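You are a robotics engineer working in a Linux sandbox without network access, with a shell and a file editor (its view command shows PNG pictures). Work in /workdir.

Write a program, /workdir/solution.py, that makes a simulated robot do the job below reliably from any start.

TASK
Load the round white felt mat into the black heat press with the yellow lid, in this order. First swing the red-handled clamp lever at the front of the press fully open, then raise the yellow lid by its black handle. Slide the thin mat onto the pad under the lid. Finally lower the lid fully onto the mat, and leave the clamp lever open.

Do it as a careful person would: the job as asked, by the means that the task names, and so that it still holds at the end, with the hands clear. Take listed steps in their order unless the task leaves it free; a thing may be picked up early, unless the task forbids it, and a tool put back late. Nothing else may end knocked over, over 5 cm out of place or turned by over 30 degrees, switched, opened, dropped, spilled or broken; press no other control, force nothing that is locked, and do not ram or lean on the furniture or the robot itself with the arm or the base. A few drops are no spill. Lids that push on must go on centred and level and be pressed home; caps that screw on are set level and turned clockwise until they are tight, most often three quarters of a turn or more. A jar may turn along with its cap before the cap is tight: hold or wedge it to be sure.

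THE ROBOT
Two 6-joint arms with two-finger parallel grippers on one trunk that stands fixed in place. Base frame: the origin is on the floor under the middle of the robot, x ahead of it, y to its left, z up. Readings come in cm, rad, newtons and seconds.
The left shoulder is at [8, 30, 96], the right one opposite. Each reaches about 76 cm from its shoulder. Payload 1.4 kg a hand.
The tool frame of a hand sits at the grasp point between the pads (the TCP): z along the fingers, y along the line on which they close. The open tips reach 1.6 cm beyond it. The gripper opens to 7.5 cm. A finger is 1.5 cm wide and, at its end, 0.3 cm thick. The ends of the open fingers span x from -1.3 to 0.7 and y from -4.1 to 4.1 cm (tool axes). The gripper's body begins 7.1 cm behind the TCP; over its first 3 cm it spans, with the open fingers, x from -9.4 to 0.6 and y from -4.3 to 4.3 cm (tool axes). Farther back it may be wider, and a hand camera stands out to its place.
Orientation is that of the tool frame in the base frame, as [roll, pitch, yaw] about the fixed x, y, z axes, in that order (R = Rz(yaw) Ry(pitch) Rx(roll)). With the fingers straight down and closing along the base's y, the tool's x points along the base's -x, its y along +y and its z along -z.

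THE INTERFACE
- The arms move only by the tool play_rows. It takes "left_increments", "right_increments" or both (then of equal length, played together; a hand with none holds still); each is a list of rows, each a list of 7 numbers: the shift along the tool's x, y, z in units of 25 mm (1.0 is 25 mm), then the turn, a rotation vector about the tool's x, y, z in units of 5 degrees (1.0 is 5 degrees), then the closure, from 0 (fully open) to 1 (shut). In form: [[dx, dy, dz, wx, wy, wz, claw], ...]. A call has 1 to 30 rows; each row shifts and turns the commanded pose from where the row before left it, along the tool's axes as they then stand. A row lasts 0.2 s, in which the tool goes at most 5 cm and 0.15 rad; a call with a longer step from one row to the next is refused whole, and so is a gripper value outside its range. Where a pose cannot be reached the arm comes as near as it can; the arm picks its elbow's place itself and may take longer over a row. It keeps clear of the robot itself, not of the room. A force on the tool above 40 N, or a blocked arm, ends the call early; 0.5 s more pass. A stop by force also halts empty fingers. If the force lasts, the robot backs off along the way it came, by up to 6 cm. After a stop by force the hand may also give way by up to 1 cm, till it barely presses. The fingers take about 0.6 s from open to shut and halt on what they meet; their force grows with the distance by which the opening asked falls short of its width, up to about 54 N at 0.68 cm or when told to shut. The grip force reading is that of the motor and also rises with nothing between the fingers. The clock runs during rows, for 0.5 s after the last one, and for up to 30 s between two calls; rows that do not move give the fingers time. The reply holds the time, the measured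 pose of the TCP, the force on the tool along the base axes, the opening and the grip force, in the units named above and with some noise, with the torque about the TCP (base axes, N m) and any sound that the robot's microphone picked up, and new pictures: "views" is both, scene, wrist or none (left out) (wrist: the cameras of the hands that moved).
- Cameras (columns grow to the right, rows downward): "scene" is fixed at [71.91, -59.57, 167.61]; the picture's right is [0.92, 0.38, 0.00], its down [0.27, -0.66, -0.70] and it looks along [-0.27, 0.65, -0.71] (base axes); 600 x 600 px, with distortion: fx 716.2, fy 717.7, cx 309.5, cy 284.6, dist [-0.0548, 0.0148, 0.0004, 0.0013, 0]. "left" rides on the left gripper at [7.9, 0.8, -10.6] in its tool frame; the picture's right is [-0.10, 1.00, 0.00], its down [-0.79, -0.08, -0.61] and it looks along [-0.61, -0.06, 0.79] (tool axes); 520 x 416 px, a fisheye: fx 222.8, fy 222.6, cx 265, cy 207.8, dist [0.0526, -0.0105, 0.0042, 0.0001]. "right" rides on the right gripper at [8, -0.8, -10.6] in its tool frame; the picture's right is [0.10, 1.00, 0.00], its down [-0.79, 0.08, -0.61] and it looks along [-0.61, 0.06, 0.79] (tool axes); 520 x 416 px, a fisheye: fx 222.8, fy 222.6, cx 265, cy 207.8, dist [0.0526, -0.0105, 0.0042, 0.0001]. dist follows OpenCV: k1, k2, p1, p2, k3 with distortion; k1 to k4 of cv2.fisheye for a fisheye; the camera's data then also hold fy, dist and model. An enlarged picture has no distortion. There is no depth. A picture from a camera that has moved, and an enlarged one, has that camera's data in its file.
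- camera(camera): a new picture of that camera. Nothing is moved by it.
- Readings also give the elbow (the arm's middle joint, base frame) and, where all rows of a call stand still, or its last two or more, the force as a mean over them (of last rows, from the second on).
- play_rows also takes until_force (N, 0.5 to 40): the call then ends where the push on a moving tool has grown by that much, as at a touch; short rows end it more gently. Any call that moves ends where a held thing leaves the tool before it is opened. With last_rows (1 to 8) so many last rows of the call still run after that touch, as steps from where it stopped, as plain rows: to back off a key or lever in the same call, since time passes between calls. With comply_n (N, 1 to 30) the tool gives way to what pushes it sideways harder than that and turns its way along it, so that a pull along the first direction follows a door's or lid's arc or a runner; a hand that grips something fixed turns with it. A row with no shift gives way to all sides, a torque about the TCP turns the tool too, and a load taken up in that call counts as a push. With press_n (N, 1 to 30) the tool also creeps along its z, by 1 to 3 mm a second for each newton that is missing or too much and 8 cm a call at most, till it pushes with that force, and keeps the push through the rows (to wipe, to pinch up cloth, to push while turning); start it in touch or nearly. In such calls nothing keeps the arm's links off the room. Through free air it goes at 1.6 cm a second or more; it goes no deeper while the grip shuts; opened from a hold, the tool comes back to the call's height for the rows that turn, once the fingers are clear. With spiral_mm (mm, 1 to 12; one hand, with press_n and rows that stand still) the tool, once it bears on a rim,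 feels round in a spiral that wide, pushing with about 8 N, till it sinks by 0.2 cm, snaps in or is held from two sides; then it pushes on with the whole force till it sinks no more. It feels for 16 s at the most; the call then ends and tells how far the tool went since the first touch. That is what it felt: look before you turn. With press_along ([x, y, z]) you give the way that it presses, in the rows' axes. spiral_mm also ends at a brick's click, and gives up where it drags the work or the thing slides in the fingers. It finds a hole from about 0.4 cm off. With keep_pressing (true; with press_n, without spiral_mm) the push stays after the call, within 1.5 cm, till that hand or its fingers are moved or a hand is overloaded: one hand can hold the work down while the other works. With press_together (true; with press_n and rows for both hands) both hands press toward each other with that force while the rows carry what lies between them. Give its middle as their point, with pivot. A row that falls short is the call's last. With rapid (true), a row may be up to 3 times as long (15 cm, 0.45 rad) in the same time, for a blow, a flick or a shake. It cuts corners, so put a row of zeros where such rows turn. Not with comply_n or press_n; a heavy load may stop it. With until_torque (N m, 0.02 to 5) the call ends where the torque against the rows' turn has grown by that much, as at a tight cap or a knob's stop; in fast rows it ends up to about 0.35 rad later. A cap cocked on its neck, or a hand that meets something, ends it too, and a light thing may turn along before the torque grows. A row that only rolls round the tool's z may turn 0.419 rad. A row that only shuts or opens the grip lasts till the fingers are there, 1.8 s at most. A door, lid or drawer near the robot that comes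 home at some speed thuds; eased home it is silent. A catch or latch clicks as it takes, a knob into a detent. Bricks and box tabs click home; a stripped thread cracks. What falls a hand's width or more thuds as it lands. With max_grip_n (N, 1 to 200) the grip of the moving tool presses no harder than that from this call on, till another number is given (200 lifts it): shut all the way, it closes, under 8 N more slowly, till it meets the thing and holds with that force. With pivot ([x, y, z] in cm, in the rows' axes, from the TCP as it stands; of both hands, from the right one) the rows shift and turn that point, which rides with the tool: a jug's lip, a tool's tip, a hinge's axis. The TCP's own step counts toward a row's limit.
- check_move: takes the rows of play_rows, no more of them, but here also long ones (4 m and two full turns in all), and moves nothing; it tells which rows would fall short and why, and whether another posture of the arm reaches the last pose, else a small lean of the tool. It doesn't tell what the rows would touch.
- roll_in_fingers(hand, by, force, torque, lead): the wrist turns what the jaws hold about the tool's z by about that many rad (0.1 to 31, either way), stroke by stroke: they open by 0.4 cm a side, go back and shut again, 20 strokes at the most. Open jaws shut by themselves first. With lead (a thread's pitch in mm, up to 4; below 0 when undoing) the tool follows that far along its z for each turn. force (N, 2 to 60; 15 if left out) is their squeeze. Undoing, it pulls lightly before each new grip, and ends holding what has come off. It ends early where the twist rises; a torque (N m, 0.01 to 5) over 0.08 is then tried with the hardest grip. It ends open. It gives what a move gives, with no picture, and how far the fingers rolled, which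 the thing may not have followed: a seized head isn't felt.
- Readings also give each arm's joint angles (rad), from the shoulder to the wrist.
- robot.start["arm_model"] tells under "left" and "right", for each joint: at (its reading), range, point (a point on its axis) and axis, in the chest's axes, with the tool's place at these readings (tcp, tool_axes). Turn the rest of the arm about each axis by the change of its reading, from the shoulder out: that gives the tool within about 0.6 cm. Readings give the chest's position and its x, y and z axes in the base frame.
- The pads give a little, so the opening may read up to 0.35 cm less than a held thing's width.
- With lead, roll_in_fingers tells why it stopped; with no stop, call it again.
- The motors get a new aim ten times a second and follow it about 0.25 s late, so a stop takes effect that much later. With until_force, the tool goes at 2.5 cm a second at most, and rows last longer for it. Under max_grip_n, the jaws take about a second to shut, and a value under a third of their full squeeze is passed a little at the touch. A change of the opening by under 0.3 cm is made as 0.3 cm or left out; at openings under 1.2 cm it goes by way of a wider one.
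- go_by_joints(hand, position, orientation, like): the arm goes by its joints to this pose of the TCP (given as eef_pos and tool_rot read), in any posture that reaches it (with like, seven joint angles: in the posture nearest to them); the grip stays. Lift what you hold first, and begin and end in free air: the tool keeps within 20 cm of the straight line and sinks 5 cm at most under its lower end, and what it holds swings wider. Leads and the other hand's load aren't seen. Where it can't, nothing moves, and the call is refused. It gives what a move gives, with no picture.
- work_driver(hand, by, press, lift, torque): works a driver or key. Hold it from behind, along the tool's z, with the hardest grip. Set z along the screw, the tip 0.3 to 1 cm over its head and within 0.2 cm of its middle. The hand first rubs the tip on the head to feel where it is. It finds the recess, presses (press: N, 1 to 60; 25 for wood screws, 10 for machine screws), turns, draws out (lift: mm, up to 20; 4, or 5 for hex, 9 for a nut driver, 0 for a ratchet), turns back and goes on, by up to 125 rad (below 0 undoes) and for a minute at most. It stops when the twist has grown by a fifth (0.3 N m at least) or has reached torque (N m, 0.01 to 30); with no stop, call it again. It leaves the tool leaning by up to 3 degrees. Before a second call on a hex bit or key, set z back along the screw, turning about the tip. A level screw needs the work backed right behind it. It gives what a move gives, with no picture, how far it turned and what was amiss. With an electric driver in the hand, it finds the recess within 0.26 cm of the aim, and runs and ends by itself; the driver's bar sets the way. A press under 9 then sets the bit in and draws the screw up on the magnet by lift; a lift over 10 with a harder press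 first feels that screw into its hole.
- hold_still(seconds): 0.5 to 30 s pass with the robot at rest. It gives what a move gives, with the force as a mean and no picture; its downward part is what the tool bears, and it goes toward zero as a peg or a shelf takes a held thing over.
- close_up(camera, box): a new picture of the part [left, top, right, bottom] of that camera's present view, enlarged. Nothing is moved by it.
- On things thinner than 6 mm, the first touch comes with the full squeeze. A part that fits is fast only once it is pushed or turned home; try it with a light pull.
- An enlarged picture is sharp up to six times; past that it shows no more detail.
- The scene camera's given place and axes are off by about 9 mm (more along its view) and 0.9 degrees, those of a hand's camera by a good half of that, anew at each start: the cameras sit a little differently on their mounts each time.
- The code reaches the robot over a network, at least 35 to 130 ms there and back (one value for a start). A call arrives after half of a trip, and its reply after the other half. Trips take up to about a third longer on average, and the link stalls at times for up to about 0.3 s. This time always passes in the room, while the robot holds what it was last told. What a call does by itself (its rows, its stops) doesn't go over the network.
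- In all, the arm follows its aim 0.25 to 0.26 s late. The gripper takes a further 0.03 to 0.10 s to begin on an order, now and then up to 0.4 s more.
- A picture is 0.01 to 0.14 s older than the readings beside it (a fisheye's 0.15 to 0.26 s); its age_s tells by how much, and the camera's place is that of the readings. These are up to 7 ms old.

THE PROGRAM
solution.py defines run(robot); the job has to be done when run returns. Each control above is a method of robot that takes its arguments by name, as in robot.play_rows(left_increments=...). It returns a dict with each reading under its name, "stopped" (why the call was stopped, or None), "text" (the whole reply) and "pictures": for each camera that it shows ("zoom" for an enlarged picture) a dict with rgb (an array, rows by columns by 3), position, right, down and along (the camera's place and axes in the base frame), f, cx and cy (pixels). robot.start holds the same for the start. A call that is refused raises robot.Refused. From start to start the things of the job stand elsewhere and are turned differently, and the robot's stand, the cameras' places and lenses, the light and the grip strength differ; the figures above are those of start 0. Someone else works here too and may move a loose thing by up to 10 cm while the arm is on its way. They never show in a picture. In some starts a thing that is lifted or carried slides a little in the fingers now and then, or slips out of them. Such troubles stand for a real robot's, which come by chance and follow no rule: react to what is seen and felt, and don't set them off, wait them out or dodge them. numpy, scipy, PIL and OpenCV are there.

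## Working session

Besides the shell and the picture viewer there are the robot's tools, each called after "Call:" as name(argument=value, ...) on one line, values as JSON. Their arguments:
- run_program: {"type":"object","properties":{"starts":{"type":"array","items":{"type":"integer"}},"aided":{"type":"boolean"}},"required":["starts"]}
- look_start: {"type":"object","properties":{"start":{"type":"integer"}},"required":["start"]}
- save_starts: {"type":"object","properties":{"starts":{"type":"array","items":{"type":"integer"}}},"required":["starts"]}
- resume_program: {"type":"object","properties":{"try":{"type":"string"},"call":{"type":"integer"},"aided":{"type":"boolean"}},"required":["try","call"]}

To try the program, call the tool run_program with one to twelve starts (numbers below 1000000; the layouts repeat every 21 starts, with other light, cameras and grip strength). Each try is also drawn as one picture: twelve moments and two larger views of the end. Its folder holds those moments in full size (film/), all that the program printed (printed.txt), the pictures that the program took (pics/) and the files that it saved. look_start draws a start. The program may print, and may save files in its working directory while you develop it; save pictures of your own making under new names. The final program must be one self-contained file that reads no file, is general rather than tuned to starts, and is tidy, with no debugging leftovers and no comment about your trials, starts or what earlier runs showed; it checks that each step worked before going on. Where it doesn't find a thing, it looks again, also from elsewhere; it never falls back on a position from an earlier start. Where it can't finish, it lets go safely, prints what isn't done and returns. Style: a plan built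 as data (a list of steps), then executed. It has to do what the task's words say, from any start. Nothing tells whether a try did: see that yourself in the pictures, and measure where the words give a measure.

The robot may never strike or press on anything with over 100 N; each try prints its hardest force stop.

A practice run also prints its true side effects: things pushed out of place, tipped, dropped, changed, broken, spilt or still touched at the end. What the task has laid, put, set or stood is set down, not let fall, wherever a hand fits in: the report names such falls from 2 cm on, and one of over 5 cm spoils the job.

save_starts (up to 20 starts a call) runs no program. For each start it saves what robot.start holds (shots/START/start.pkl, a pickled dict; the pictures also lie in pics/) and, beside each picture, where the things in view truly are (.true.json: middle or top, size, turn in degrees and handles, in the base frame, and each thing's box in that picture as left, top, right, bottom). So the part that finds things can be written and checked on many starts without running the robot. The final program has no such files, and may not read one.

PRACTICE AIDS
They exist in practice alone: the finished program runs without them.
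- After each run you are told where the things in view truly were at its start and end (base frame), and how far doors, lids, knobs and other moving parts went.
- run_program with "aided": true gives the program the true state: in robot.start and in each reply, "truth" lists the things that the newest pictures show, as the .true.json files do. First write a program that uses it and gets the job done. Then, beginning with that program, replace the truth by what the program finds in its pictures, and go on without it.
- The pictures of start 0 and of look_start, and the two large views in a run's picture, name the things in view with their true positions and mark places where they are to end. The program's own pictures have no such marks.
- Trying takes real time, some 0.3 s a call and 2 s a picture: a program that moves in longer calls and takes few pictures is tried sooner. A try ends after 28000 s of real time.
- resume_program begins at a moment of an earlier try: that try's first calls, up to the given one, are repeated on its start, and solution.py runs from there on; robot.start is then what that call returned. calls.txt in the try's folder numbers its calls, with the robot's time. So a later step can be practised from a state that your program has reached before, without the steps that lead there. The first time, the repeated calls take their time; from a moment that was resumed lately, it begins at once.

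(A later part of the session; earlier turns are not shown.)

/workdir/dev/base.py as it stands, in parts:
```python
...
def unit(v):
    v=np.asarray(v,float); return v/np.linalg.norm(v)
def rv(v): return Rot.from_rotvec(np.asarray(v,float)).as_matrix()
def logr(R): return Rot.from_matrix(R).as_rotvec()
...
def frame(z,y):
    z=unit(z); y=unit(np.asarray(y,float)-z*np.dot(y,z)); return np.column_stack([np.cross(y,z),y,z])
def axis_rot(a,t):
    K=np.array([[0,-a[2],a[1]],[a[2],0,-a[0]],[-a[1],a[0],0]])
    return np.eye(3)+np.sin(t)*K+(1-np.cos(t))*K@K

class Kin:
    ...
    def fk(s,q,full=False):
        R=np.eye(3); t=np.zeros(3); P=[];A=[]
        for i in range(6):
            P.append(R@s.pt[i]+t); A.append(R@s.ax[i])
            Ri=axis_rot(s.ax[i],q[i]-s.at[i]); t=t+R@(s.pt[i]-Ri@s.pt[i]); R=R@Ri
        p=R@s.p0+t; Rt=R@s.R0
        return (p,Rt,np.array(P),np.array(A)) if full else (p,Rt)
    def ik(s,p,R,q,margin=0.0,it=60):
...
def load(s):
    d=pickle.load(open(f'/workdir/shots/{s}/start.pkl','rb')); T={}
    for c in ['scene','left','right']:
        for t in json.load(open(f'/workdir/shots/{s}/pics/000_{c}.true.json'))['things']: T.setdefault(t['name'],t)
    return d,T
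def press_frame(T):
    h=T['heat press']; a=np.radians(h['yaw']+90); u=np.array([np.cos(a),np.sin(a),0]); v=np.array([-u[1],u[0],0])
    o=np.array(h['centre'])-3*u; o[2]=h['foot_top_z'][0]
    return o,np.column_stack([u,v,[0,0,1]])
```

```bash
cd /workdir/dev && cat > coll.py <<'E'
from base import *
def sd_box(X,lo,hi):
    lo=np.array(lo,float);hi=np.array(hi,float); d=np.abs(X-(lo+hi)/2)-(hi-lo)/2
    return np.linalg.norm(np.maximum(d,0),axis=1)+np.minimum(d.max(1),0)
def sd_cap(X,a,b,r):
    a=np.array(a,float);b=np.array(b,float); t=np.clip((X-a)@(b-a)/((b-a)@(b-a)),0,1)
    return np.linalg.norm(X-a-t[:,None]*(b-a),axis=1)-r
def hand_pts(gap):
    out=[]
    for z,xl in ((1.6,-0.8),(0.3,-1.4),(-1,-2.1),(-2,-2.8),(-3,-3.8),(-4.3,-5.3),(-5.4,-7.8),(-6.4,-9.4)):
        t=0.3+(1.6-z)*0.21
        for x in np.linspace(xl,0.6,max(2,int((0.6-xl)/1.3)+1)):
            for s in(-1,1):
                out+=[[x,s*(gap/2+t),z,0],[x,s*gap/2,z,0]]
    nf=len(out)
    for x in np.linspace(-8.9,0.1,5):
        for y in (-4,-2,0,2,4):
            for z in (-7.6,-9.6): out.append([x,y,z,0.5])
    for z in (-11,-14,-17): out.append([-4.35,0,z,3.0])
    for t in np.linspace(0,1,5): out.append([-1+9.4*t,0,-14+3*t,0.7 if t<1 else 1.9])
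    return np.array(out),nf
def arm_pts(k,q,gap):
    p,R,P,A=k.fk(q,True); H,nf=hand_pts(gap)
    X=np.c_[H[:,:3]@R.T+p,H[:,3]]
    w=p+R@[-4.35,0,-16.7]; up=unit(P[4]-w)
    more=[[*(w+up*4.7),3.8],[*P[3],3.8],[*((P[3]+w)/2+up*3),3]]+[[*(P[2]+(P[3]-P[2])*t),3.5] for t in np.linspace(0,1,6)]
    return np.vstack([X,more]),nf
def scene(X,th,lev=65):
    r=axis_rot([0,1,0],np.radians(th)); Y=(X-[14,0,12])@r+[14,0,12]
    t=np.radians(11.8+lev); d=np.array([-np.sin(t),0,np.cos(t)]); pv=np.array([-12.8,0,7])
    rad=np.hypot(X[:,1]-30,X[:,2]-26.5)
    cage=np.maximum(rad-13.5,np.abs(X[:,0]-14.8)-6.0*np.clip(1-(rad/14.2)**2,0.0,1)**.5)
    return dict(table=sd_box(X,[-22.1,-25,-3],[35,48,0]),base=sd_box(X,[-14,-12.5,0],[20,12.5,6.1]),pad=sd_box(X,[-10,-10,0],[10,10,7.2]),
      block=sd_box(X,[14.7,-6,0],[19.7,6,16]),lid=sd_box(Y,[-10.7,-10.7,7.5],[10.7,10.7,11.3]),tongue=sd_box(Y,[-14.7,-1.4,8.6],[-10,1.4,10.8]),
      bar=sd_cap(Y,[-8,-8,17.2],[-8,8,17.2],1.1),postL=sd_cap(Y,[-8,8,11],[-8,8,17.2],1.1),postR=sd_cap(Y,[-8,-8,11],[-8,-8,17.2],1.1),
      lever=sd_cap(X,pv,pv+13.3*d,1.1),bail=sd_cap(X,pv,pv+4*d,2.6),knob=sd_box(X,[-16.3,-10.5,2],[-14,-3,5]),
      cage=cage,fanbase=np.maximum(np.hypot(X[:,0]-18.5,X[:,1]-30)-11,X[:,2]-3),dial=sd_cap(X,[11.5,30,0],[11.5,30,3],2.8),stem=sd_cap(X,[18.5,30,0],[18.5,30,20],2),wiper=sd_box(X,[-9,40.7,0],[1,45.3,3]))
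def clear(k,q,gap,o,F,th,skip=(),lev=65):
    S,nf=arm_pts(k,q,gap); X=(S[:,:3]-o)@F
    D=scene(X,th,lev); D['beam']=sd_box(S[:,:3],[-6.5,-42,81],[17.5,42,87]); D['sh']=sd_cap(S[:,:3],k.pt[0]-[0,0,4],k.pt[0]+[0,0,5],4.5)
    D['col']=sd_cap(S[:,:3],[0,0,0],[0,0,81],7)
    out={}
    for n,d in D.items():
        d=d-S[:,3]
        if n in skip: d=d[nf:]
        out[n]=d.min()
    n=min(out,key=out.get); return out[n],n,out
def tool(az,pitch,roll):
    a,p=np.radians([az,pitch]); z=np.array([np.cos(a)*np.cos(p),np.sin(a)*np.cos(p),-np.sin(p)]); y=np.array([-np.sin(a),np.cos(a),0])
    return frame(z,y)@rv([0,0,np.radians(roll)])
def ikall(k,p,R,margin=0.05):
    """analytic seed + polish"""
    w=p+R@[-4.35,0,-16.7]; d=w-k.pt[0]; a=np.arctan2(d[1],d[0]); h=np.array([np.cos(a),np.sin(a),0]); n=np.array([-h[1],h[0],0]); z=R[:,2]
    pitch=np.arctan2(-z[2],z@h); link=h*np.cos(pitch)-np.array([0,0,np.sin(pitch)])
    j=w-7.4*link-k.pt[0]; r=j@h-2; e=j[2]-4.09; L=np.hypot(r,e)
    if L>51.55 or L<3: return None
    q3=np.pi-np.arccos((26.4**2+25.23**2-L*L)/(2*26.4*25.23)); q2=np.arctan2(r,e)-np.arccos((26.4**2+L*L-25.23**2)/(2*26.4*L))
    q4=pitch+np.pi/2-q2-q3; bend=np.arcsin(z@n)
    ax5=np.cross(link,n); sg=k.ax[0][2]
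    q=np.array([a*sg,q2,q3-(0.0),q4,np.pi/2,0]); 
    best=None
    q[4]=np.pi/2+bend*np.sign(k.ax[4]@k.R0[:,0])
    Rc=k.fk(q)[1]; q[5]=logr(Rc.T@R)[2]*np.sign(k.ax[5]@k.R0[:,2])
    if (q<k.lim[:,0]-0.1).any() or (q>k.lim[:,1]+0.1).any(): return None
    q,e=k.ik(p,R,q,margin,it=10)
    return q if e<0.1 else None
if __name__=='__main__':
    d,T=load(0)
    for side in('left','right'):
        k=Kin(d,side); rng=np.random.default_rng(0); ok=0
        for i in range(100):
            q=rng.uniform([-1,0,.4,-1.4,.2,-1.9],[1,1.2,2.4,1.4,2.9,1.9]); p,R=k.fk(q); s=ikall(k,p,R)
            ok+=s is not None and abs(s-q).max()<0.05
        print(side,ok)
E
python3 coll.py
cat > s_pick.py <<'E'
from coll import *
import itertools
np.set_printoptions(precision=2,suppress=True,linewidth=160)
for s in (2,0,1,12):
  d,T=load(s); o,F=press_frame(T)
  for side in ('right','left'):
    k=Kin(d,side); res=[]
    for v,az,roll,pitch in itertools.product((21,25,29,33,37),range(-80,81,10),(90,-90),(0,8)):
        for side_off in (0,):
            c=np.array([-18.0,v,0.15]); b=np.radians(np.clip(az,-25,25))
            p=c-8.2*np.array([np.cos(b),np.sin(b),0]); R=F@tool(az,pitch,roll)
            q=ikall(k,o+F@p,R)
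            if q is None: continue
            cl,n,_=clear(k,q,3,o,F,50,skip=())
            res.append((round(cl,1),n,v,az,roll,pitch,q))
    res.sort(key=lambda r:-r[0]); print(s,side,len(res))
    for r in res[:6]: print('   ',*r)
E
python3 s_pick.py
```

```text
left 96
right 96
2 right 63
    -1.8 beam 21 -80 90 8 [ 0.9   1.06  2.17  1.27  2.4  -1.73]
    -1.8 beam 25 80 -90 8 [-0.9   1.06  2.17  1.27  0.74  1.73]
    -1.8 beam 29 80 -90 8 [-0.77  1.04  2.3   1.13  0.61  1.77]
    -1.8 beam 33 80 -90 8 [-0.59  1.01  2.42  0.94  0.44  1.88]
    -2.3 beam 21 70 -90 8 [-1.06  1.06  2.14  1.3   0.73  1.73]
    -2.6 beam 21 -70 -90 8 [0.77 1.07 1.97 1.34 2.7  1.27]
2 left 91
    -1.7 table 21 -70 -90 0 [ 1.14  1.3   1.64 -1.37  1.49  1.57]
    -2.0 table 21 -80 -90 0 [ 1.08  1.33  1.57 -1.32  1.26  1.57]
    -2.0 table 25 -80 -90 0 [ 1.04  1.27  1.76 -1.46  1.21  1.57]
    -2.3 beam 21 -60 -90 0 [ 1.2   1.29  1.68 -1.4   1.73  1.57]
    -2.6 beam 21 -80 -90 8 [ 1.08  1.22  1.63 -1.12  1.26  1.53]
    -2.6 beam 21 -70 -90 8 [ 1.14  1.19  1.7  -1.18  1.49  1.56]
0 right 31
    1.8 table 21 40 90 8 [-0.01  0.88  2.19 -0.44  0.16  0.52]
    1.8 table 25 40 90 8 [ 0.08  0.91  2.37 -1.02  0.22  0.89]
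    1.8 table 29 40 90 8 [ 0.19  0.97  2.48 -1.41  0.31  1.12]
    1.7 table 21 30 90 8 [-0.02  0.95  2.4  -1.25  0.28  1.07]
    0.3 table 25 50 90 8 [0.1  0.89 2.05 0.12 0.14 0.08]
    0.3 table 29 50 90 8 [ 0.2   0.87  2.32 -0.7   0.18  0.67]
0 left 21
    -3.7 beam 21 -30 90 8 [1.34 1.35 0.97 1.03 3.   0.21]
    -4.6 beam 29 -50 90 8 [ 1.47  0.95  2.16 -0.89  2.91 -0.92]
    -4.7 beam 21 -40 90 8 [ 1.35  1.09  1.65 -0.35  2.95 -0.76]
    -4.7 beam 25 -50 90 8 [ 1.41  1.01  2.03 -0.96  2.86 -1.07]
    -4.9 beam 33 -60 90 8 [ 1.56  0.96  2.43 -1.34  2.84 -1.11]
    -5.0 beam 33 -40 90 8 [1.53 1.   1.79 0.69 2.99 0.34]
1 right 36
    1.8 table 21 40 90 8 [ 0.09  0.96  2.1  -0.82  0.23  0.91]
    1.8 table 25 40 90 8 [ 0.18  0.98  2.22 -1.14  0.3   1.1 ]
    1.8 table 29 40 90 8 [ 0.28  1.    2.31 -1.37  0.39  1.22]
    1.7 table 21 30 90 8 [ 0.09  1.    2.25 -1.29  0.38  1.21]
    1.7 table 25 30 90 8 [ 0.19  1.01  2.35 -1.48  0.47  1.29]
    0.3 table 21 50 90 8 [0.1  1.01 1.72 0.3  0.14 0.11]
1 left 20
    -0.7 beam 21 -30 90 8 [ 1.25  1.11  1.52  0.1   2.99 -0.42]
    -3.1 beam 25 -30 90 8 [ 1.29  1.05  1.63  0.32  3.   -0.14]
    -3.9 beam 21 -40 90 8 [ 1.25  1.06  1.85 -0.79  2.87 -1.03]
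    -4.3 beam 25 -40 90 8 [ 1.3   0.99  2.01 -0.78  2.91 -0.93]
    -4.5 beam 29 -30 90 8 [1.34 1.03 1.68 0.64 3.   0.21]
    -4.5 beam 33 -50 90 8 [ 1.43  0.94  2.44 -1.25  2.88 -1.03]
12 right 35
    1.8 table 21 40 90 8 [ 0.2   0.98  2.25 -1.2   0.32  1.13]
    1.8 table 25 40 90 8 [ 0.31  1.    2.33 -1.41  0.42  1.25]
    0.3 table 21 50 90 8 [ 0.21  0.94  2.06 -0.56  0.18  0.71]
    0.3 table 25 50 90 8 [ 0.3   0.96  2.2  -1.    0.26  1.  ]
    0.3 table 29 50 90 8 [ 0.41  0.99  2.28 -1.27  0.35  1.17]
    0.3 table 33 50 90 8 [ 0.52  1.01  2.33 -1.45  0.45  1.28]
12 left 19
    -3.7 beam 21 -30 90 8 [ 1.3   1.05  1.64  0.39  3.   -0.06]
    -4.5 beam 29 -50 90 8 [ 1.45  0.93  2.47 -1.22  2.89 -0.98]
    -4.5 beam 33 -30 90 8 [1.49 1.05 1.82 1.17 2.92 0.91]
    -4.7 beam 21 -40 90 8 [ 1.31  0.98  2.04 -0.76  2.92 -0.89]
    -4.8 beam 25 -30 90 8 [1.35 1.03 1.69 0.71 3.   0.29]
    -4.8 beam 33 -40 90 8 [1.52 0.86 2.17 0.39 3.   0.28]
```

```bash
cd /workdir; ls; ls dev runs; cat dev/base.py; cat dev/motion.py; cat dev/mk.sh
```

```text
dev
m.png
m0.png
m1.png
pics
runs
shots
solution.py
start0
summ.py
dev:
base.py
coll.py
e1.py
e2.py
e3.py
e4.py
meas1.py
meas2.py
mk.sh
mont.py
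motion.py
reach1.py
s_pick.py
stiff.py

runs:
003_start1
004_start1
005_start1
006_start1
007_start1
008_start9
009_start9
010_start9
011_start1
012_start8
013_start8
014_start8
import numpy as np, cv2, pickle, json
from scipy.spatial.transform import Rotation as Rot

def unit(v):
    v=np.asarray(v,float); return v/np.linalg.norm(v)
def rv(v): return Rot.from_rotvec(np.asarray(v,float)).as_matrix()
def logr(R): return Rot.from_matrix(R).as_rotvec()
def rpy(a): return Rot.from_euler('xyz',a).as_matrix()
def to_rpy(R): return Rot.from_matrix(R).as_euler('xyz')
def frame(z,y):
    z=unit(z); y=unit(np.asarray(y,float)-z*np.dot(y,z)); return np.column_stack([np.cross(y,z),y,z])
def axis_rot(a,t):
    K=np.array([[0,-a[2],a[1]],[a[2],0,-a[0]],[-a[1],a[0],0]])
    return np.eye(3)+np.sin(t)*K+(1-np.cos(t))*K@K

class Kin:
    def __init__(s,start,side):
        m=start['arm_model'][side]; C=np.array(start['chest axes']).T; c=np.array(start['chest position'])
        k=[i for i,a in enumerate(m['axis']) if np.linalg.norm(a)>0.5]; s.k=k
        s.at=np.array(m['at'])[k]; s.lim=np.array(m['range'])[k]
        s.pt=np.array(m['point'])[k]@C.T+c; s.ax=np.array([unit(a) for a in np.array(m['axis'])[k]@C.T])
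        s.p0=C@np.array(m['tcp'])+c; U,_,V=np.linalg.svd(C@np.array(m['tool_axes']).T); s.R0=U@V
    def fk(s,q,full=False):
        R=np.eye(3); t=np.zeros(3); P=[];A=[]
        for i in range(6):
            P.append(R@s.pt[i]+t); A.append(R@s.ax[i])
            Ri=axis_rot(s.ax[i],q[i]-s.at[i]); t=t+R@(s.pt[i]-Ri@s.pt[i]); R=R@Ri
        p=R@s.p0+t; Rt=R@s.R0
        return (p,Rt,np.array(P),np.array(A)) if full else (p,Rt)
    def ik(s,p,R,q,margin=0.0,it=60):
        q=np.array(q,float); lo=s.lim[:,0]+margin; hi=s.lim[:,1]-margin
        for _ in range(it):
            pc,Rc,P,A=s.fk(q,True)
            e=np.r_[p-pc,20*logr(R@Rc.T)]
            if np.linalg.norm(e)<0.02: break
            J=np.vstack([np.cross(A,pc-P).T,20*A.T])
            d=J.T@np.linalg.solve(J@J.T+1.0*np.eye(6),e)
            q=np.clip(q+d*min(1,0.4/max(abs(d).max(),1e-9)),lo,hi)
        pc,Rc=s.fk(q)
        return q,np.linalg.norm(np.r_[p-pc,20*logr(R@Rc.T)])

class Cam:
    def __init__(s,d):
        s.rgb=d.get('rgb'); s.p=np.array(d['position'],float)
        U,_,V=np.linalg.svd(np.column_stack([d['right'],d['down'],d['along']])); s.R=U@V
        s.K=np.array([[d['f'],0,d['cx']],[0,d.get('fy',d['f']),d['cy']],[0,0,1.]])
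        s.model=d.get('model'); s.dist=np.array(d.get('dist',[0,0,0,0,0]),float)
    def proj(s,X):
        Y=(np.atleast_2d(X)-s.p)@s.R
        if s.model=='fisheye':
            r=np.hypot(Y[:,0],Y[:,1])+1e-12; t=np.arctan2(r,Y[:,2]); k=s.dist
            td=t*(1+k[0]*t**2+k[1]*t**4+k[2]*t**6+k[3]*t**8); xy=Y[:,:2]*(td/r)[:,None]
        else:
            x=Y[:,0]/Y[:,2]; y=Y[:,1]/Y[:,2]; r2=x*x+y*y; k1,k2,p1,p2,k3=s.dist
            g=1+k1*r2+k2*r2**2+k3*r2**3
            xy=np.c_[x*g+2*p1*x*y+p2*(r2+2*x*x),y*g+p1*(r2+2*y*y)+2*p2*x*y]
        return xy*[s.K[0,0],s.K[1,1]]+s.K[:2,2]
    def rays(s,uv):
        uv=np.atleast_2d(np.asarray(uv,float)); xy=(uv-s.K[:2,2])/[s.K[0,0],s.K[1,1]]
        if s.model=='fisheye':
            td=np.hypot(xy[:,0],xy[:,1])+1e-12; t=td.copy(); k=s.dist
            for _ in range(8): t=td/(1+k[0]*t**2+k[1]*t**4+k[2]*t**6+k[3]*t**8)
            Y=np.c_[xy*(np.sin(t)/td)[:,None],np.cos(t)]
        else:
            n=cv2.undistortPoints(uv.reshape(-1,1,2),s.K,s.dist).reshape(-1,2)
            Y=np.c_[n,np.ones(len(n))]; Y/=np.linalg.norm(Y,axis=1)[:,None]
        return Y@s.R.T
    def on_z(s,uv,z):
        r=s.rays(uv); return s.p+r*((z-s.p[2])/r[:,2])[:,None]

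def load(s):
    d=pickle.load(open(f'/workdir/shots/{s}/start.pkl','rb')); T={}
    for c in ['scene','left','right']:
        for t in json.load(open(f'/workdir/shots/{s}/pics/000_{c}.true.json'))['things']: T.setdefault(t['name'],t)
    return d,T
def press_frame(T):
    h=T['heat press']; a=np.radians(h['yaw']+90); u=np.array([np.cos(a),np.sin(a),0]); v=np.array([-u[1],u[0],0])
    o=np.array(h['centre'])-3*u; o[2]=h['foot_top_z'][0]
    return o,np.column_stack([u,v,[0,0,1]])

def tool(az,pitch,roll):
    a,p=np.radians([az,pitch]); z=np.array([np.cos(a)*np.cos(p),np.sin(a)*np.cos(p),-np.sin(p)]); y=np.array([-np.sin(a),np.cos(a),0])
    return frame(z,y)@rv([0,0,np.radians(roll)])

class Arm:
    def __init__(s,robot,side):
        s.robot=robot; s.side=side; s.kin=Kin(robot.start if 'arm_model' in robot.start else START0,side); s.read(robot.start)
        s.cp,s.cR=s.p.copy(),s.R.copy(); s.claw=float(np.clip(1-s.gap/7.5,0,1))
        s.q_cmd=s.q.copy()
    def read(s,r):
        s.last=r; k=s.side+'_'
        s.p=np.array(r[k+'eef_pos']); s.R=rpy(r[k+'tool_rot']); s.gap=r[k+'finger_gap']; s.f=np.array(r.get(k+'mean force',r[k+'force']))
        s.q=np.array(r[k+'joint angles'])[s.kin.k]; s.t=r['time_s']
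    def play(s,poses,claw=None,**kw):
        if claw is not None: s.claw=claw
        r=None
        for i in range(0,len(poses),30):
            rows=[]; p,R=s.cp,s.cR
            for pn,Rn in poses[i:i+30]:
                rows.append([float(x) for x in np.r_[R.T@(pn-p)/2.5,np.degrees(logr(R.T@Rn))/5,s.claw]]); p,R=pn,Rn
            k2=dict(kw)
            if i+30<len(poses): k2.pop('views',None)
            r=s.robot.play_rows(**{s.side+'_increments':rows},**k2); s.read(r); s.cp,s.cR=p,R
            if r['stopped']:
                print('STOPPED',r['stopped'][:90],len(rows)); s.cp,s.cR=s.p.copy(),s.R.copy(); break
        return r
    def path(s,way,step=3.0,turn=0.12):
        out=[]; p0,R0=s.cp,s.cR
        for p,R in way:
            w=logr(R0.T@R); n=max(1,int(np.ceil(max(np.linalg.norm(p-p0)/step,np.linalg.norm(w)/turn))))
            out+=[(p0+(p-p0)*i/n,R0@rv(w*i/n)) for i in range(1,n+1)]; p0,R0=p,R
        return out
    def go(s,way,step=3.0,turn=0.12,claw=None,**kw):
        return s.play(s.path(way,step,turn),claw,**kw)
    def grip(s,claw,**kw):
        return s.play([(s.cp,s.cR)],claw,**kw)
    def solve(s,p,R,margin=0.04):
        k=s.kin; a=np.arctan2(p[1]-k.pt[0][1],p[0]-k.pt[0][0])*k.ax[0][2]
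        for q0 in (s.q,[a,.5,1.3,.3,1.57,0],[a,1,.5,0,1.57,0],[a,0,2.2,0,1.57,0]):
            q,e=k.ik(p,R,q0,margin)
            if e<0.1: return q
        return None
    def joint_path(s,p,R):
        q0=s.solve(s.cp,s.cR,0.0); q1=s.solve(p,R)
        if q0 is None: q0=s.q
        assert q1 is not None,'unreachable'
        n=max(2,int(abs(q1-q0).max()/0.05))
        a=s.kin.fk(q0); dp=s.cp-a[0]; dw=logr(s.cR@a[1].T)
        fine=[]
        for t in np.linspace(0,1,4*n+1)[1:]:
            pp,RR=s.kin.fk(q0+(q1-q0)*t); fine.append((pp+dp*(1-t),rv(dw*(1-t))@RR))
        out=[]; last=(s.cp,s.cR)
        for i,f in enumerate(fine):
            if i==len(fine)-1: out.append((p,R)); break
            nx=fine[i+1]
            if np.linalg.norm(nx[0]-last[0])>3.5 or np.linalg.norm(logr(last[1].T@nx[1]))>0.13: out.append(f); last=f
        return out
    def swing(s,p,R,claw=None,**kw):
        return s.play(s.joint_path(p,R),claw,**kw)
    def loaded(s,p,R,f,q0=None):
        q,e=s.kin.ik(p,R,s.q if q0 is None else q0,0.03)
        if e>0.2: print('  short',round(e,2),q.round(2))
        pp,RR,P,A=s.kin.fk(q,True)
        q=np.clip(q+(np.cross(A,pp-P)/100)@f/np.array([80,80,80,17,17,14]),s.kin.lim[:,0]+0.01,s.kin.lim[:,1]-0.01)
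        return s.kin.fk(q)
    def settle(s,p,R,n=2,**kw):
        for i in range(n):
            dp=p-s.p; dw=logr(R@s.R.T)
            if np.linalg.norm(dp)<0.15 and np.linalg.norm(dw)<0.015: break
            s.go([(s.cp+dp,rv(dw)@s.cR)],**kw)

class Dev:
    def __init__(s,robot,o=None,F=None):
        s.robot=robot; s.showmat=False; s.T={}; s.upd(robot.start); s.log=[]
        if o is None: o,F=press_frame(s.T)
        s.o,s.F=np.array(o),np.array(F)
    def upd(s,r):
        for t in r.get('truth',[]) or []: s.T[t['name']]=t
    def W(s,x): return s.o+s.F@np.asarray(x,float)
    def L(s,x): return s.F.T@(np.asarray(x,float)-s.o)
    def pose(s,x,az,pitch,roll): return s.W(x),s.F@tool(az,pitch,roll)
    def state(s,a,tag='',pics=()):
        for c in pics:
            r=s.robot.camera(camera=c); s.upd(r)
            s.log.append(dict(tag=tag,cam=c,pic=r['pictures'][c],truth=dict(s.T),p=a.p,R=a.R,q=a.q,gap=a.gap)); pickle.dump(s.log,open('log.pkl','wb'))
        g=lambda n,k:s.T.get(n,{}).get(k)
        m=g('felt slipmat','centre')
        np.set_printoptions(precision=2,suppress=True)
        print(f'{tag}: t={a.t} p={s.L(a.p)} cmd={s.L(a.cp)} dR={np.degrees(s.F.T@logr(a.R@a.cR.T)).round(1)} gap={a.gap} f={(s.F.T@a.f).round(1)} q={a.q} | lever={g("heat press clamp lever","now")} lid={g("heat press lid","now")}',f'mat={s.L(m)} tilt={g("felt slipmat","tilt")} size={g("felt slipmat","size")}' if s.showmat and m is not None else '',a.last.get('sound',''))

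START0={'arm_model': {'left': {'at': [0.00559, 0.13509, 0.0, 2.06315, 0.94021, 1.57725, -0.00367], 'range': [[-2.58309, 3.01942], [-1.53589, 2.05949], [0.0, 0.0], [0.03491, 3.05433], [-1.53589, 1.53589], [0.03491, 3.10669], [-2.05949, 2.05949]], 'point': [[6.0, 30.0, -4.09], [8.0, 29.99, 0.0], [8.0, 29.99, 0.0], [11.56, 29.97, 26.16], [34.91, 29.83, 16.63], [38.89, 29.82, 9.25], [34.95, 29.86, 5.7]], 'axis': [[0.0, 0.0, -1.0], [0.0056, 1.0, 0.0], [0.0, 0.0, 0.0], [0.0056, 1.0, 0.0], [0.0056, 1.0, 0.0], [1.0, -0.0056, 0.0031], [-0.0031, -0.0064, 1.0]], 'slides': [False, False, False, False, False, False, False], 'tcp': [30.59, 29.98, -7.41], 'tool_axes': [[-1.0, 0.0093, -0.0031], [0.0093, 0.9999, 0.0064], [0.0031, 0.0064, -1.0]]}, 'right': {'at': [0.00471, 0.46461, 0.0, 1.62839, 1.04632, 1.57795, -0.00541], 'range': [[-2.58309, 3.01942], [-1.53589, 2.05949], [0.0, 0.0], [0.03491, 3.05433], [-1.53589, 1.53589], [0.03491, 3.10669], [-2.05949, 2.05949]], 'point': [[6.0, -30.0, -4.09], [8.0, -29.99, 0.0], [8.0, -29.99, 0.0], [19.83, -29.93, 23.6], [44.06, -29.82, 16.58], [48.02, -29.8, 9.19], [44.08, -29.84, 5.65]], 'axis': [[0.0, 0.0, 1.0], [-0.0047, 1.0, 0.0], [0.0, 0.0, 0.0], [-0.0047, 1.0, 0.0], [-0.0047, 1.0, 0.0], [-1.0, -0.0047, -0.0022], [0.0022, -0.0071, -1.0]], 'slides': [False, False, False, False, False, False, False], 'tcp': [39.71, -29.98, -7.46], 'tool_axes': [[-0.9999, -0.0102, -0.0021], [-0.0102, 0.9999, -0.0071], [0.0022, -0.0071, -1.0]]}}, 'chest axes': [[1.0, 0.0, 0.0], [0.0, 1.0, 0.0], [0.0, 0.0, 1.0]], 'chest position': [-0.0, -0.01, 95.99]}
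c45=np.sqrt(.5)
FR={'A':([67.18,-7.82,80],[[c45,-c45,0],[c45,c45,0],[0,0,1]]),'B':([70.7,-4.25,80],[[c45,-c45,0],[c45,c45,0],[0,0,1]]),'C':([67.18,-0.72,80],[[c45,-c45,0],[c45,c45,0],[0,0,1]]),'D':([52,-53,80],np.eye(3))}
def lever_pt(a,r=12.5):
    t=np.radians(11.8+a); return np.array([-12.8-r*np.sin(t),0,7+r*np.cos(t)])
def lid_pt(th,v,du=0,dz=0):
    return np.array([14,0,12])+axis_rot([0,1,0],np.radians(th))@[-22+du,v,5.2+dz]

def dense(a,poses,step=3.0,turn=0.12):
    return a.path(poses,step,turn)
def do_lever(D,a,az=0):
    st=lambda t,p=():D.state(a,t,p)
    a.go([(a.cp+[0,0,8],a.cR)])
    a.swing(*D.pose([-27,2,30],-15,45,0)); st('look',['right'])
    P=D.pose(lever_pt(0)+[-4,0,5],az,50,0); a.swing(*P); a.settle(*P); st('pre',['right'])
    P=D.pose(lever_pt(0),az,50,0); a.go([P],step=1.5); a.settle(*P); st('at')
    a.grip(1,max_grip_n=15)
    a.go([D.pose(lever_pt(x),az,50-x*0.2,0) for x in np.linspace(0,72,16)[1:]],step=1.5); st('pulled',['scene'])
    a.grip(0.3)
    a.go([(a.cp+D.F@[-4,0,6],a.cR)]); st('back',['right'])
#!/bin/bash
cd /workdir; cat dev/base.py dev/motion.py "$@" > solution.py
```

```bash
cd /workdir; cat dev/coll.py; cat dev/s_pick.py; cat dev/mont.py; cat shots/0/pics/*scene*.true.json 2>/dev/null | head -80; ls shots/0 shots/0/pics
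```

```text
from base import *
def sd_box(X,lo,hi):
    lo=np.array(lo,float);hi=np.array(hi,float); d=np.abs(X-(lo+hi)/2)-(hi-lo)/2
    return np.linalg.norm(np.maximum(d,0),axis=1)+np.minimum(d.max(1),0)
def sd_cap(X,a,b,r):
    a=np.array(a,float);b=np.array(b,float); t=np.clip((X-a)@(b-a)/((b-a)@(b-a)),0,1)
    return np.linalg.norm(X-a-t[:,None]*(b-a),axis=1)-r
def hand_pts(gap):
    out=[]
    for z,xl in ((1.6,-0.8),(0.3,-1.4),(-1,-2.1),(-2,-2.8),(-3,-3.8),(-4.3,-5.3),(-5.4,-7.8),(-6.4,-9.4)):
        t=0.3+(1.6-z)*0.21
        for x in np.linspace(xl,0.6,max(2,int((0.6-xl)/1.3)+1)):
            for s in(-1,1):
                out+=[[x,s*(gap/2+t),z,0],[x,s*gap/2,z,0]]
    nf=len(out)
    for x in np.linspace(-8.9,0.1,5):
        for y in (-4,-2,0,2,4):
            for z in (-7.6,-9.6): out.append([x,y,z,0.5])
    for z in (-11,-14,-17): out.append([-4.35,0,z,3.0])
    for t in np.linspace(0,1,5): out.append([-1+9.4*t,0,-14+3*t,0.7 if t<1 else 1.9])
    return np.array(out),nf
def arm_pts(k,q,gap):
    p,R,P,A=k.fk(q,True); H,nf=hand_pts(gap)
    X=np.c_[H[:,:3]@R.T+p,H[:,3]]
    w=p+R@[-4.35,0,-16.7]; up=unit(P[4]-w)
    more=[[*(w+up*4.7),3.8],[*P[3],3.8],[*((P[3]+w)/2+up*3),3]]+[[*(P[2]+(P[3]-P[2])*t),3.5] for t in np.linspace(0,1,6)]
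    return np.vstack([X,more]),nf
def scene(X,th,lev=65):
    r=axis_rot([0,1,0],np.radians(th)); Y=(X-[14,0,12])@r+[14,0,12]
    t=np.radians(11.8+lev); d=np.array([-np.sin(t),0,np.cos(t)]); pv=np.array([-12.8,0,7])
    rad=np.hypot(X[:,1]-30,X[:,2]-26.5)
    cage=np.maximum(rad-13.5,np.abs(X[:,0]-14.8)-6.0*np.clip(1-(rad/14.2)**2,0.0,1)**.5)
    return dict(table=sd_box(X,[-22.1,-25,-3],[35,48,0]),base=sd_box(X,[-14,-12.5,0],[20,12.5,6.1]),pad=sd_box(X,[-10,-10,0],[10,10,7.2]),
      block=sd_box(X,[14.7,-6,0],[19.7,6,16]),lid=sd_box(Y,[-10.7,-10.7,7.5],[10.7,10.7,11.3]),tongue=sd_box(Y,[-14.7,-1.4,8.6],[-10,1.4,10.8]),
      bar=sd_cap(Y,[-8,-8,17.2],[-8,8,17.2],1.1),postL=sd_cap(Y,[-8,8,11],[-8,8,17.2],1.1),postR=sd_cap(Y,[-8,-8,11],[-8,-8,17.2],1.1),
      lever=sd_cap(X,pv,pv+13.3*d,1.1),bail=sd_cap(X,pv,pv+4*d,2.6),knob=sd_box(X,[-16.3,-10.5,2],[-14,-3,5]),
      cage=cage,fanbase=np.maximum(np.hypot(X[:,0]-18.5,X[:,1]-30)-11,X[:,2]-3),dial=sd_cap(X,[11.5,30,0],[11.5,30,3],2.8),stem=sd_cap(X,[18.5,30,0],[18.5,30,20],2),wiper=sd_box(X,[-9,40.7,0],[1,45.3,3]))
def clear(k,q,gap,o,F,th,skip=(),lev=65):
    S,nf=arm_pts(k,q,gap); X=(S[:,:3]-o)@F
    D=scene(X,th,lev); D['beam']=sd_box(S[:,:3],[-6.5,-42,81],[17.5,42,87]); D['sh']=sd_cap(S[:,:3],k.pt[0]-[0,0,4],k.pt[0]+[0,0,5],4.5)
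    D['col']=sd_cap(S[:,:3],[0,0,0],[0,0,81],7)
    out={}
    for n,d in D.items():
        d=d-S[:,3]
        if n in skip: d=d[nf:]
        out[n]=d.min()
    n=min(out,key=out.get); return out[n],n,out
def tool(az,pitch,roll):
    a,p=np.radians([az,pitch]); z=np.array([np.cos(a)*np.cos(p),np.sin(a)*np.cos(p),-np.sin(p)]); y=np.array([-np.sin(a),np.cos(a),0])
    return frame(z,y)@rv([0,0,np.radians(roll)])
def ikall(k,p,R,margin=0.05):
    """analytic seed + polish"""
    w=p+R@[-4.35,0,-16.7]; d=w-k.pt[0]; a=np.arctan2(d[1],d[0]); h=np.array([np.cos(a),np.sin(a),0]); n=np.array([-h[1],h[0],0]); z=R[:,2]
    pitch=np.arctan2(-z[2],z@h); link=h*np.cos(pitch)-np.array([0,0,np.sin(pitch)])
    j=w-7.4*link-k.pt[0]; r=j@h-2; e=j[2]-4.09; L=np.hypot(r,e)
    if L>51.55 or L<3: return None
    q3=np.pi-np.arccos((26.4**2+25.23**2-L*L)/(2*26.4*25.23)); q2=np.arctan2(r,e)-np.arccos((26.4**2+L*L-25.23**2)/(2*26.4*L))
    q4=pitch+np.pi/2-q2-q3; bend=np.arcsin(z@n)
    ax5=np.cross(link,n); sg=k.ax[0][2]
    q=np.array([a*sg,q2,q3-(0.0),q4,np.pi/2,0]); 
    best=None
    q[4]=np.pi/2+bend*np.sign(k.ax[4]@k.R0[:,0])
    Rc=k.fk(q)[1]; q[5]=logr(Rc.T@R)[2]*np.sign(k.ax[5]@k.R0[:,2])
    if (q<k.lim[:,0]-0.1).any() or (q>k.lim[:,1]+0.1).any(): return None
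    q,e=k.ik(p,R,q,margin,it=10)
    return q if e<0.1 else None
if __name__=='__main__':
    d,T=load(0)
    for side in('left','right'):
        k=Kin(d,side); rng=np.random.default_rng(0); ok=0
        for i in range(100):
            q=rng.uniform([-1,0,.4,-1.4,.2,-1.9],[1,1.2,2.4,1.4,2.9,1.9]); p,R=k.fk(q); s=ikall(k,p,R)
            ok+=s is not None and abs(s-q).max()<0.05
        print(side,ok)
from coll import *
import itertools
np.set_printoptions(precision=2,suppress=True,linewidth=160)
for s in (2,0,1,12):
  d,T=load(s); o,F=press_frame(T)
  for side in ('right','left'):
    k=Kin(d,side); res=[]
    for v,az,roll,pitch in itertools.product((21,25,29,33,37),range(-80,81,10),(90,-90),(0,8)):
        for side_off in (0,):
            c=np.array([-18.0,v,0.15]); b=np.radians(np.clip(az,-25,25))
            p=c-8.2*np.array([np.cos(b),np.sin(b),0]); R=F@tool(az,pitch,roll)
            q=ikall(k,o+F@p,R)
            if q is None: continue
            cl,n,_=clear(k,q,3,o,F,50,skip=())
            res.append((round(cl,1),n,v,az,roll,pitch,q))
    res.sort(key=lambda r:-r[0]); print(s,side,len(res))
    for r in res[:6]: print('   ',*r)
import sys
from PIL import Image, ImageDraw
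def mont(files,out,cols=None,w=None):
    ims=[Image.open(f).convert('RGB') for f in files]
    if w: ims=[i.resize((w,int(i.height*w/i.width)),Image.LANCZOS) for i in ims]
    cols=cols or min(len(ims),3); W=max(i.width for i in ims); H=max(i.height for i in ims)
    M=Image.new('RGB',(W*cols,H*((len(ims)+cols-1)//cols)))
    for k,(i,f) in enumerate(zip(ims,files)):
        ImageDraw.Draw(i).text((2,2),f.split('/')[-1],fill=(0,255,255)); M.paste(i,((k%cols)*W,(k//cols)*H))
    M.save(out)
if __name__=='__main__':
    mont(sys.argv[3:],'/workdir/m.png',int(sys.argv[1]),int(sys.argv[2]))
{"time_s": 0.0, "things": [{"name": "heat press clamp lever", "centre": [57.0, -18.0, 95.8], "handles": [[56.4, -18.5, 98.5]], "moves": "turns", "axis": [0.71, -0.71, 0.0], "pivot": [58.1, -16.8, 87.0], "now": -0.0, "shut_open": [0.0, 65.0], "box": [310, 414, 353, 491]}, {"name": "heat press lid", "centre": [67.1, -7.8, 89.9], "handles": [[61.5, -13.4, 97.2]], "moves": "turns", "axis": [-0.71, 0.71, 0.0], "pivot": [77.1, 2.1, 92.0], "now": -0.0, "shut_open": [0.0, 65.0], "box": [323, 338, 555, 541]}, {"name": "felt slipmat", "centre": [44.0, 5.7, 80.1], "size": [17.4, 17.4, 0.3], "yaw": -127.0, "tilt": 0, "foot_top_z": [80.0, 80.3], "box": [250, 303, 361, 391]}, {"name": "heat press pad", "top": [67.2, -7.8, 87.2], "size": [20.0, 20.0], "yaw": -45.0}, {"name": "board wiper", "centre": [33.9, 19.8, 81.5], "size": [10.0, 4.5, 3.0], "yaw": 135.0, "tilt": 0, "foot_top_z": [80.0, 83.0], "box": [262, 237, 306, 291]}, {"name": "heat press temperature knob", "centre": [59.8, -21.5, 83.7], "handles": [[59.7, -21.6, 83.7]], "moves": "turns", "axis": [0.71, 0.71, 0.0], "pivot": [60.5, -20.9, 83.7], "now": -0.0, "shut_open": [-135.0, 135.0], "box": [329, 514, 348, 533]}, {"name": "sprung clamp tongue",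 "centre": [58.3, -16.6, 90.0], "moves": "slides", "axis": [0.0, 0.0, -1.0], "now": 0.22, "shut_open": [0.0, 0.5], "box": [323, 446, 360, 478]}, {"name": "heat press switch", "centre": [63.2, -25.2, 83.1], "handles": [[62.8, -25.5, 83.0]], "moves": "turns", "axis": [-0.71, 0.71, 0.0], "pivot": [64.0, -24.4, 83.5], "now": -18.0, "shut_open": [-18.0, 18.0], "box": [344, 558, 362, 571]}, {"name": "desk fan speed dial", "centre": [54.1, 21.5, 84.7], "handles": [[54.1, 21.5, 84.6]], "moves": "turns", "axis": [0.0, 0.0, -1.0], "pivot": [54.1, 21.5, 83.6], "now": 0.0, "shut_open": [0.0, 120.0], "box": [391, 265, 411, 286]}, {"name": "desk fan", "centre": [59.0, 26.5, 99.9], "size": [26.8, 22.0, 39.9], "yaw": -45.0, "tilt": 0, "foot_top_z": [80.0, 119.9], "handles": [[58.7, 26.2, 93.7]], "box": [370, 63, 535, 331]}, {"name": "desk fan vanes", "centre": [56.1, 23.6, 106.5], "moves": "turns", "axis": [0.71, 0.71, 0.0], "pivot": [58.0, 25.5, 106.5], "now": 0.0, "shut_open": [0.0, 180.0], "box": [387, 80, 488, 238]}, {"name": "fan cord", "centre": [63.6, 42.1, 83.8], "corners": [[64.7, 32.2, 81.2], [64.7, 32.2, 81.2], [64.1, 46.2, 86.1], [64.0, 46.2, 84.0]], "top_z": 94.0, "box": [468, 181, 502, 251]}, {"name": "fan plug", "centre": [64.9, 46.5, 97.0], "size": [3.6, 4.0, 4.3], "yaw": -45.0, "tilt": 90, "foot_top_z": [95.0, 99.0]}, {"name": "heat press", "centre": [69.3, -5.7, 88.0], "size": [25.0, 34.0, 16.0], "yaw": -45.0, "tilt": 0, "foot_top_z": [80.0, 96.0], "box": [295, 320, 615, 591]}]}shots/0:
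pics
start.pkl

shots/0/pics:
000_left.json
000_left.png
000_left.true.json
000_right.json
000_right.png
000_right.true.json
000_scene.json
000_scene.png
000_scene.true.json
```

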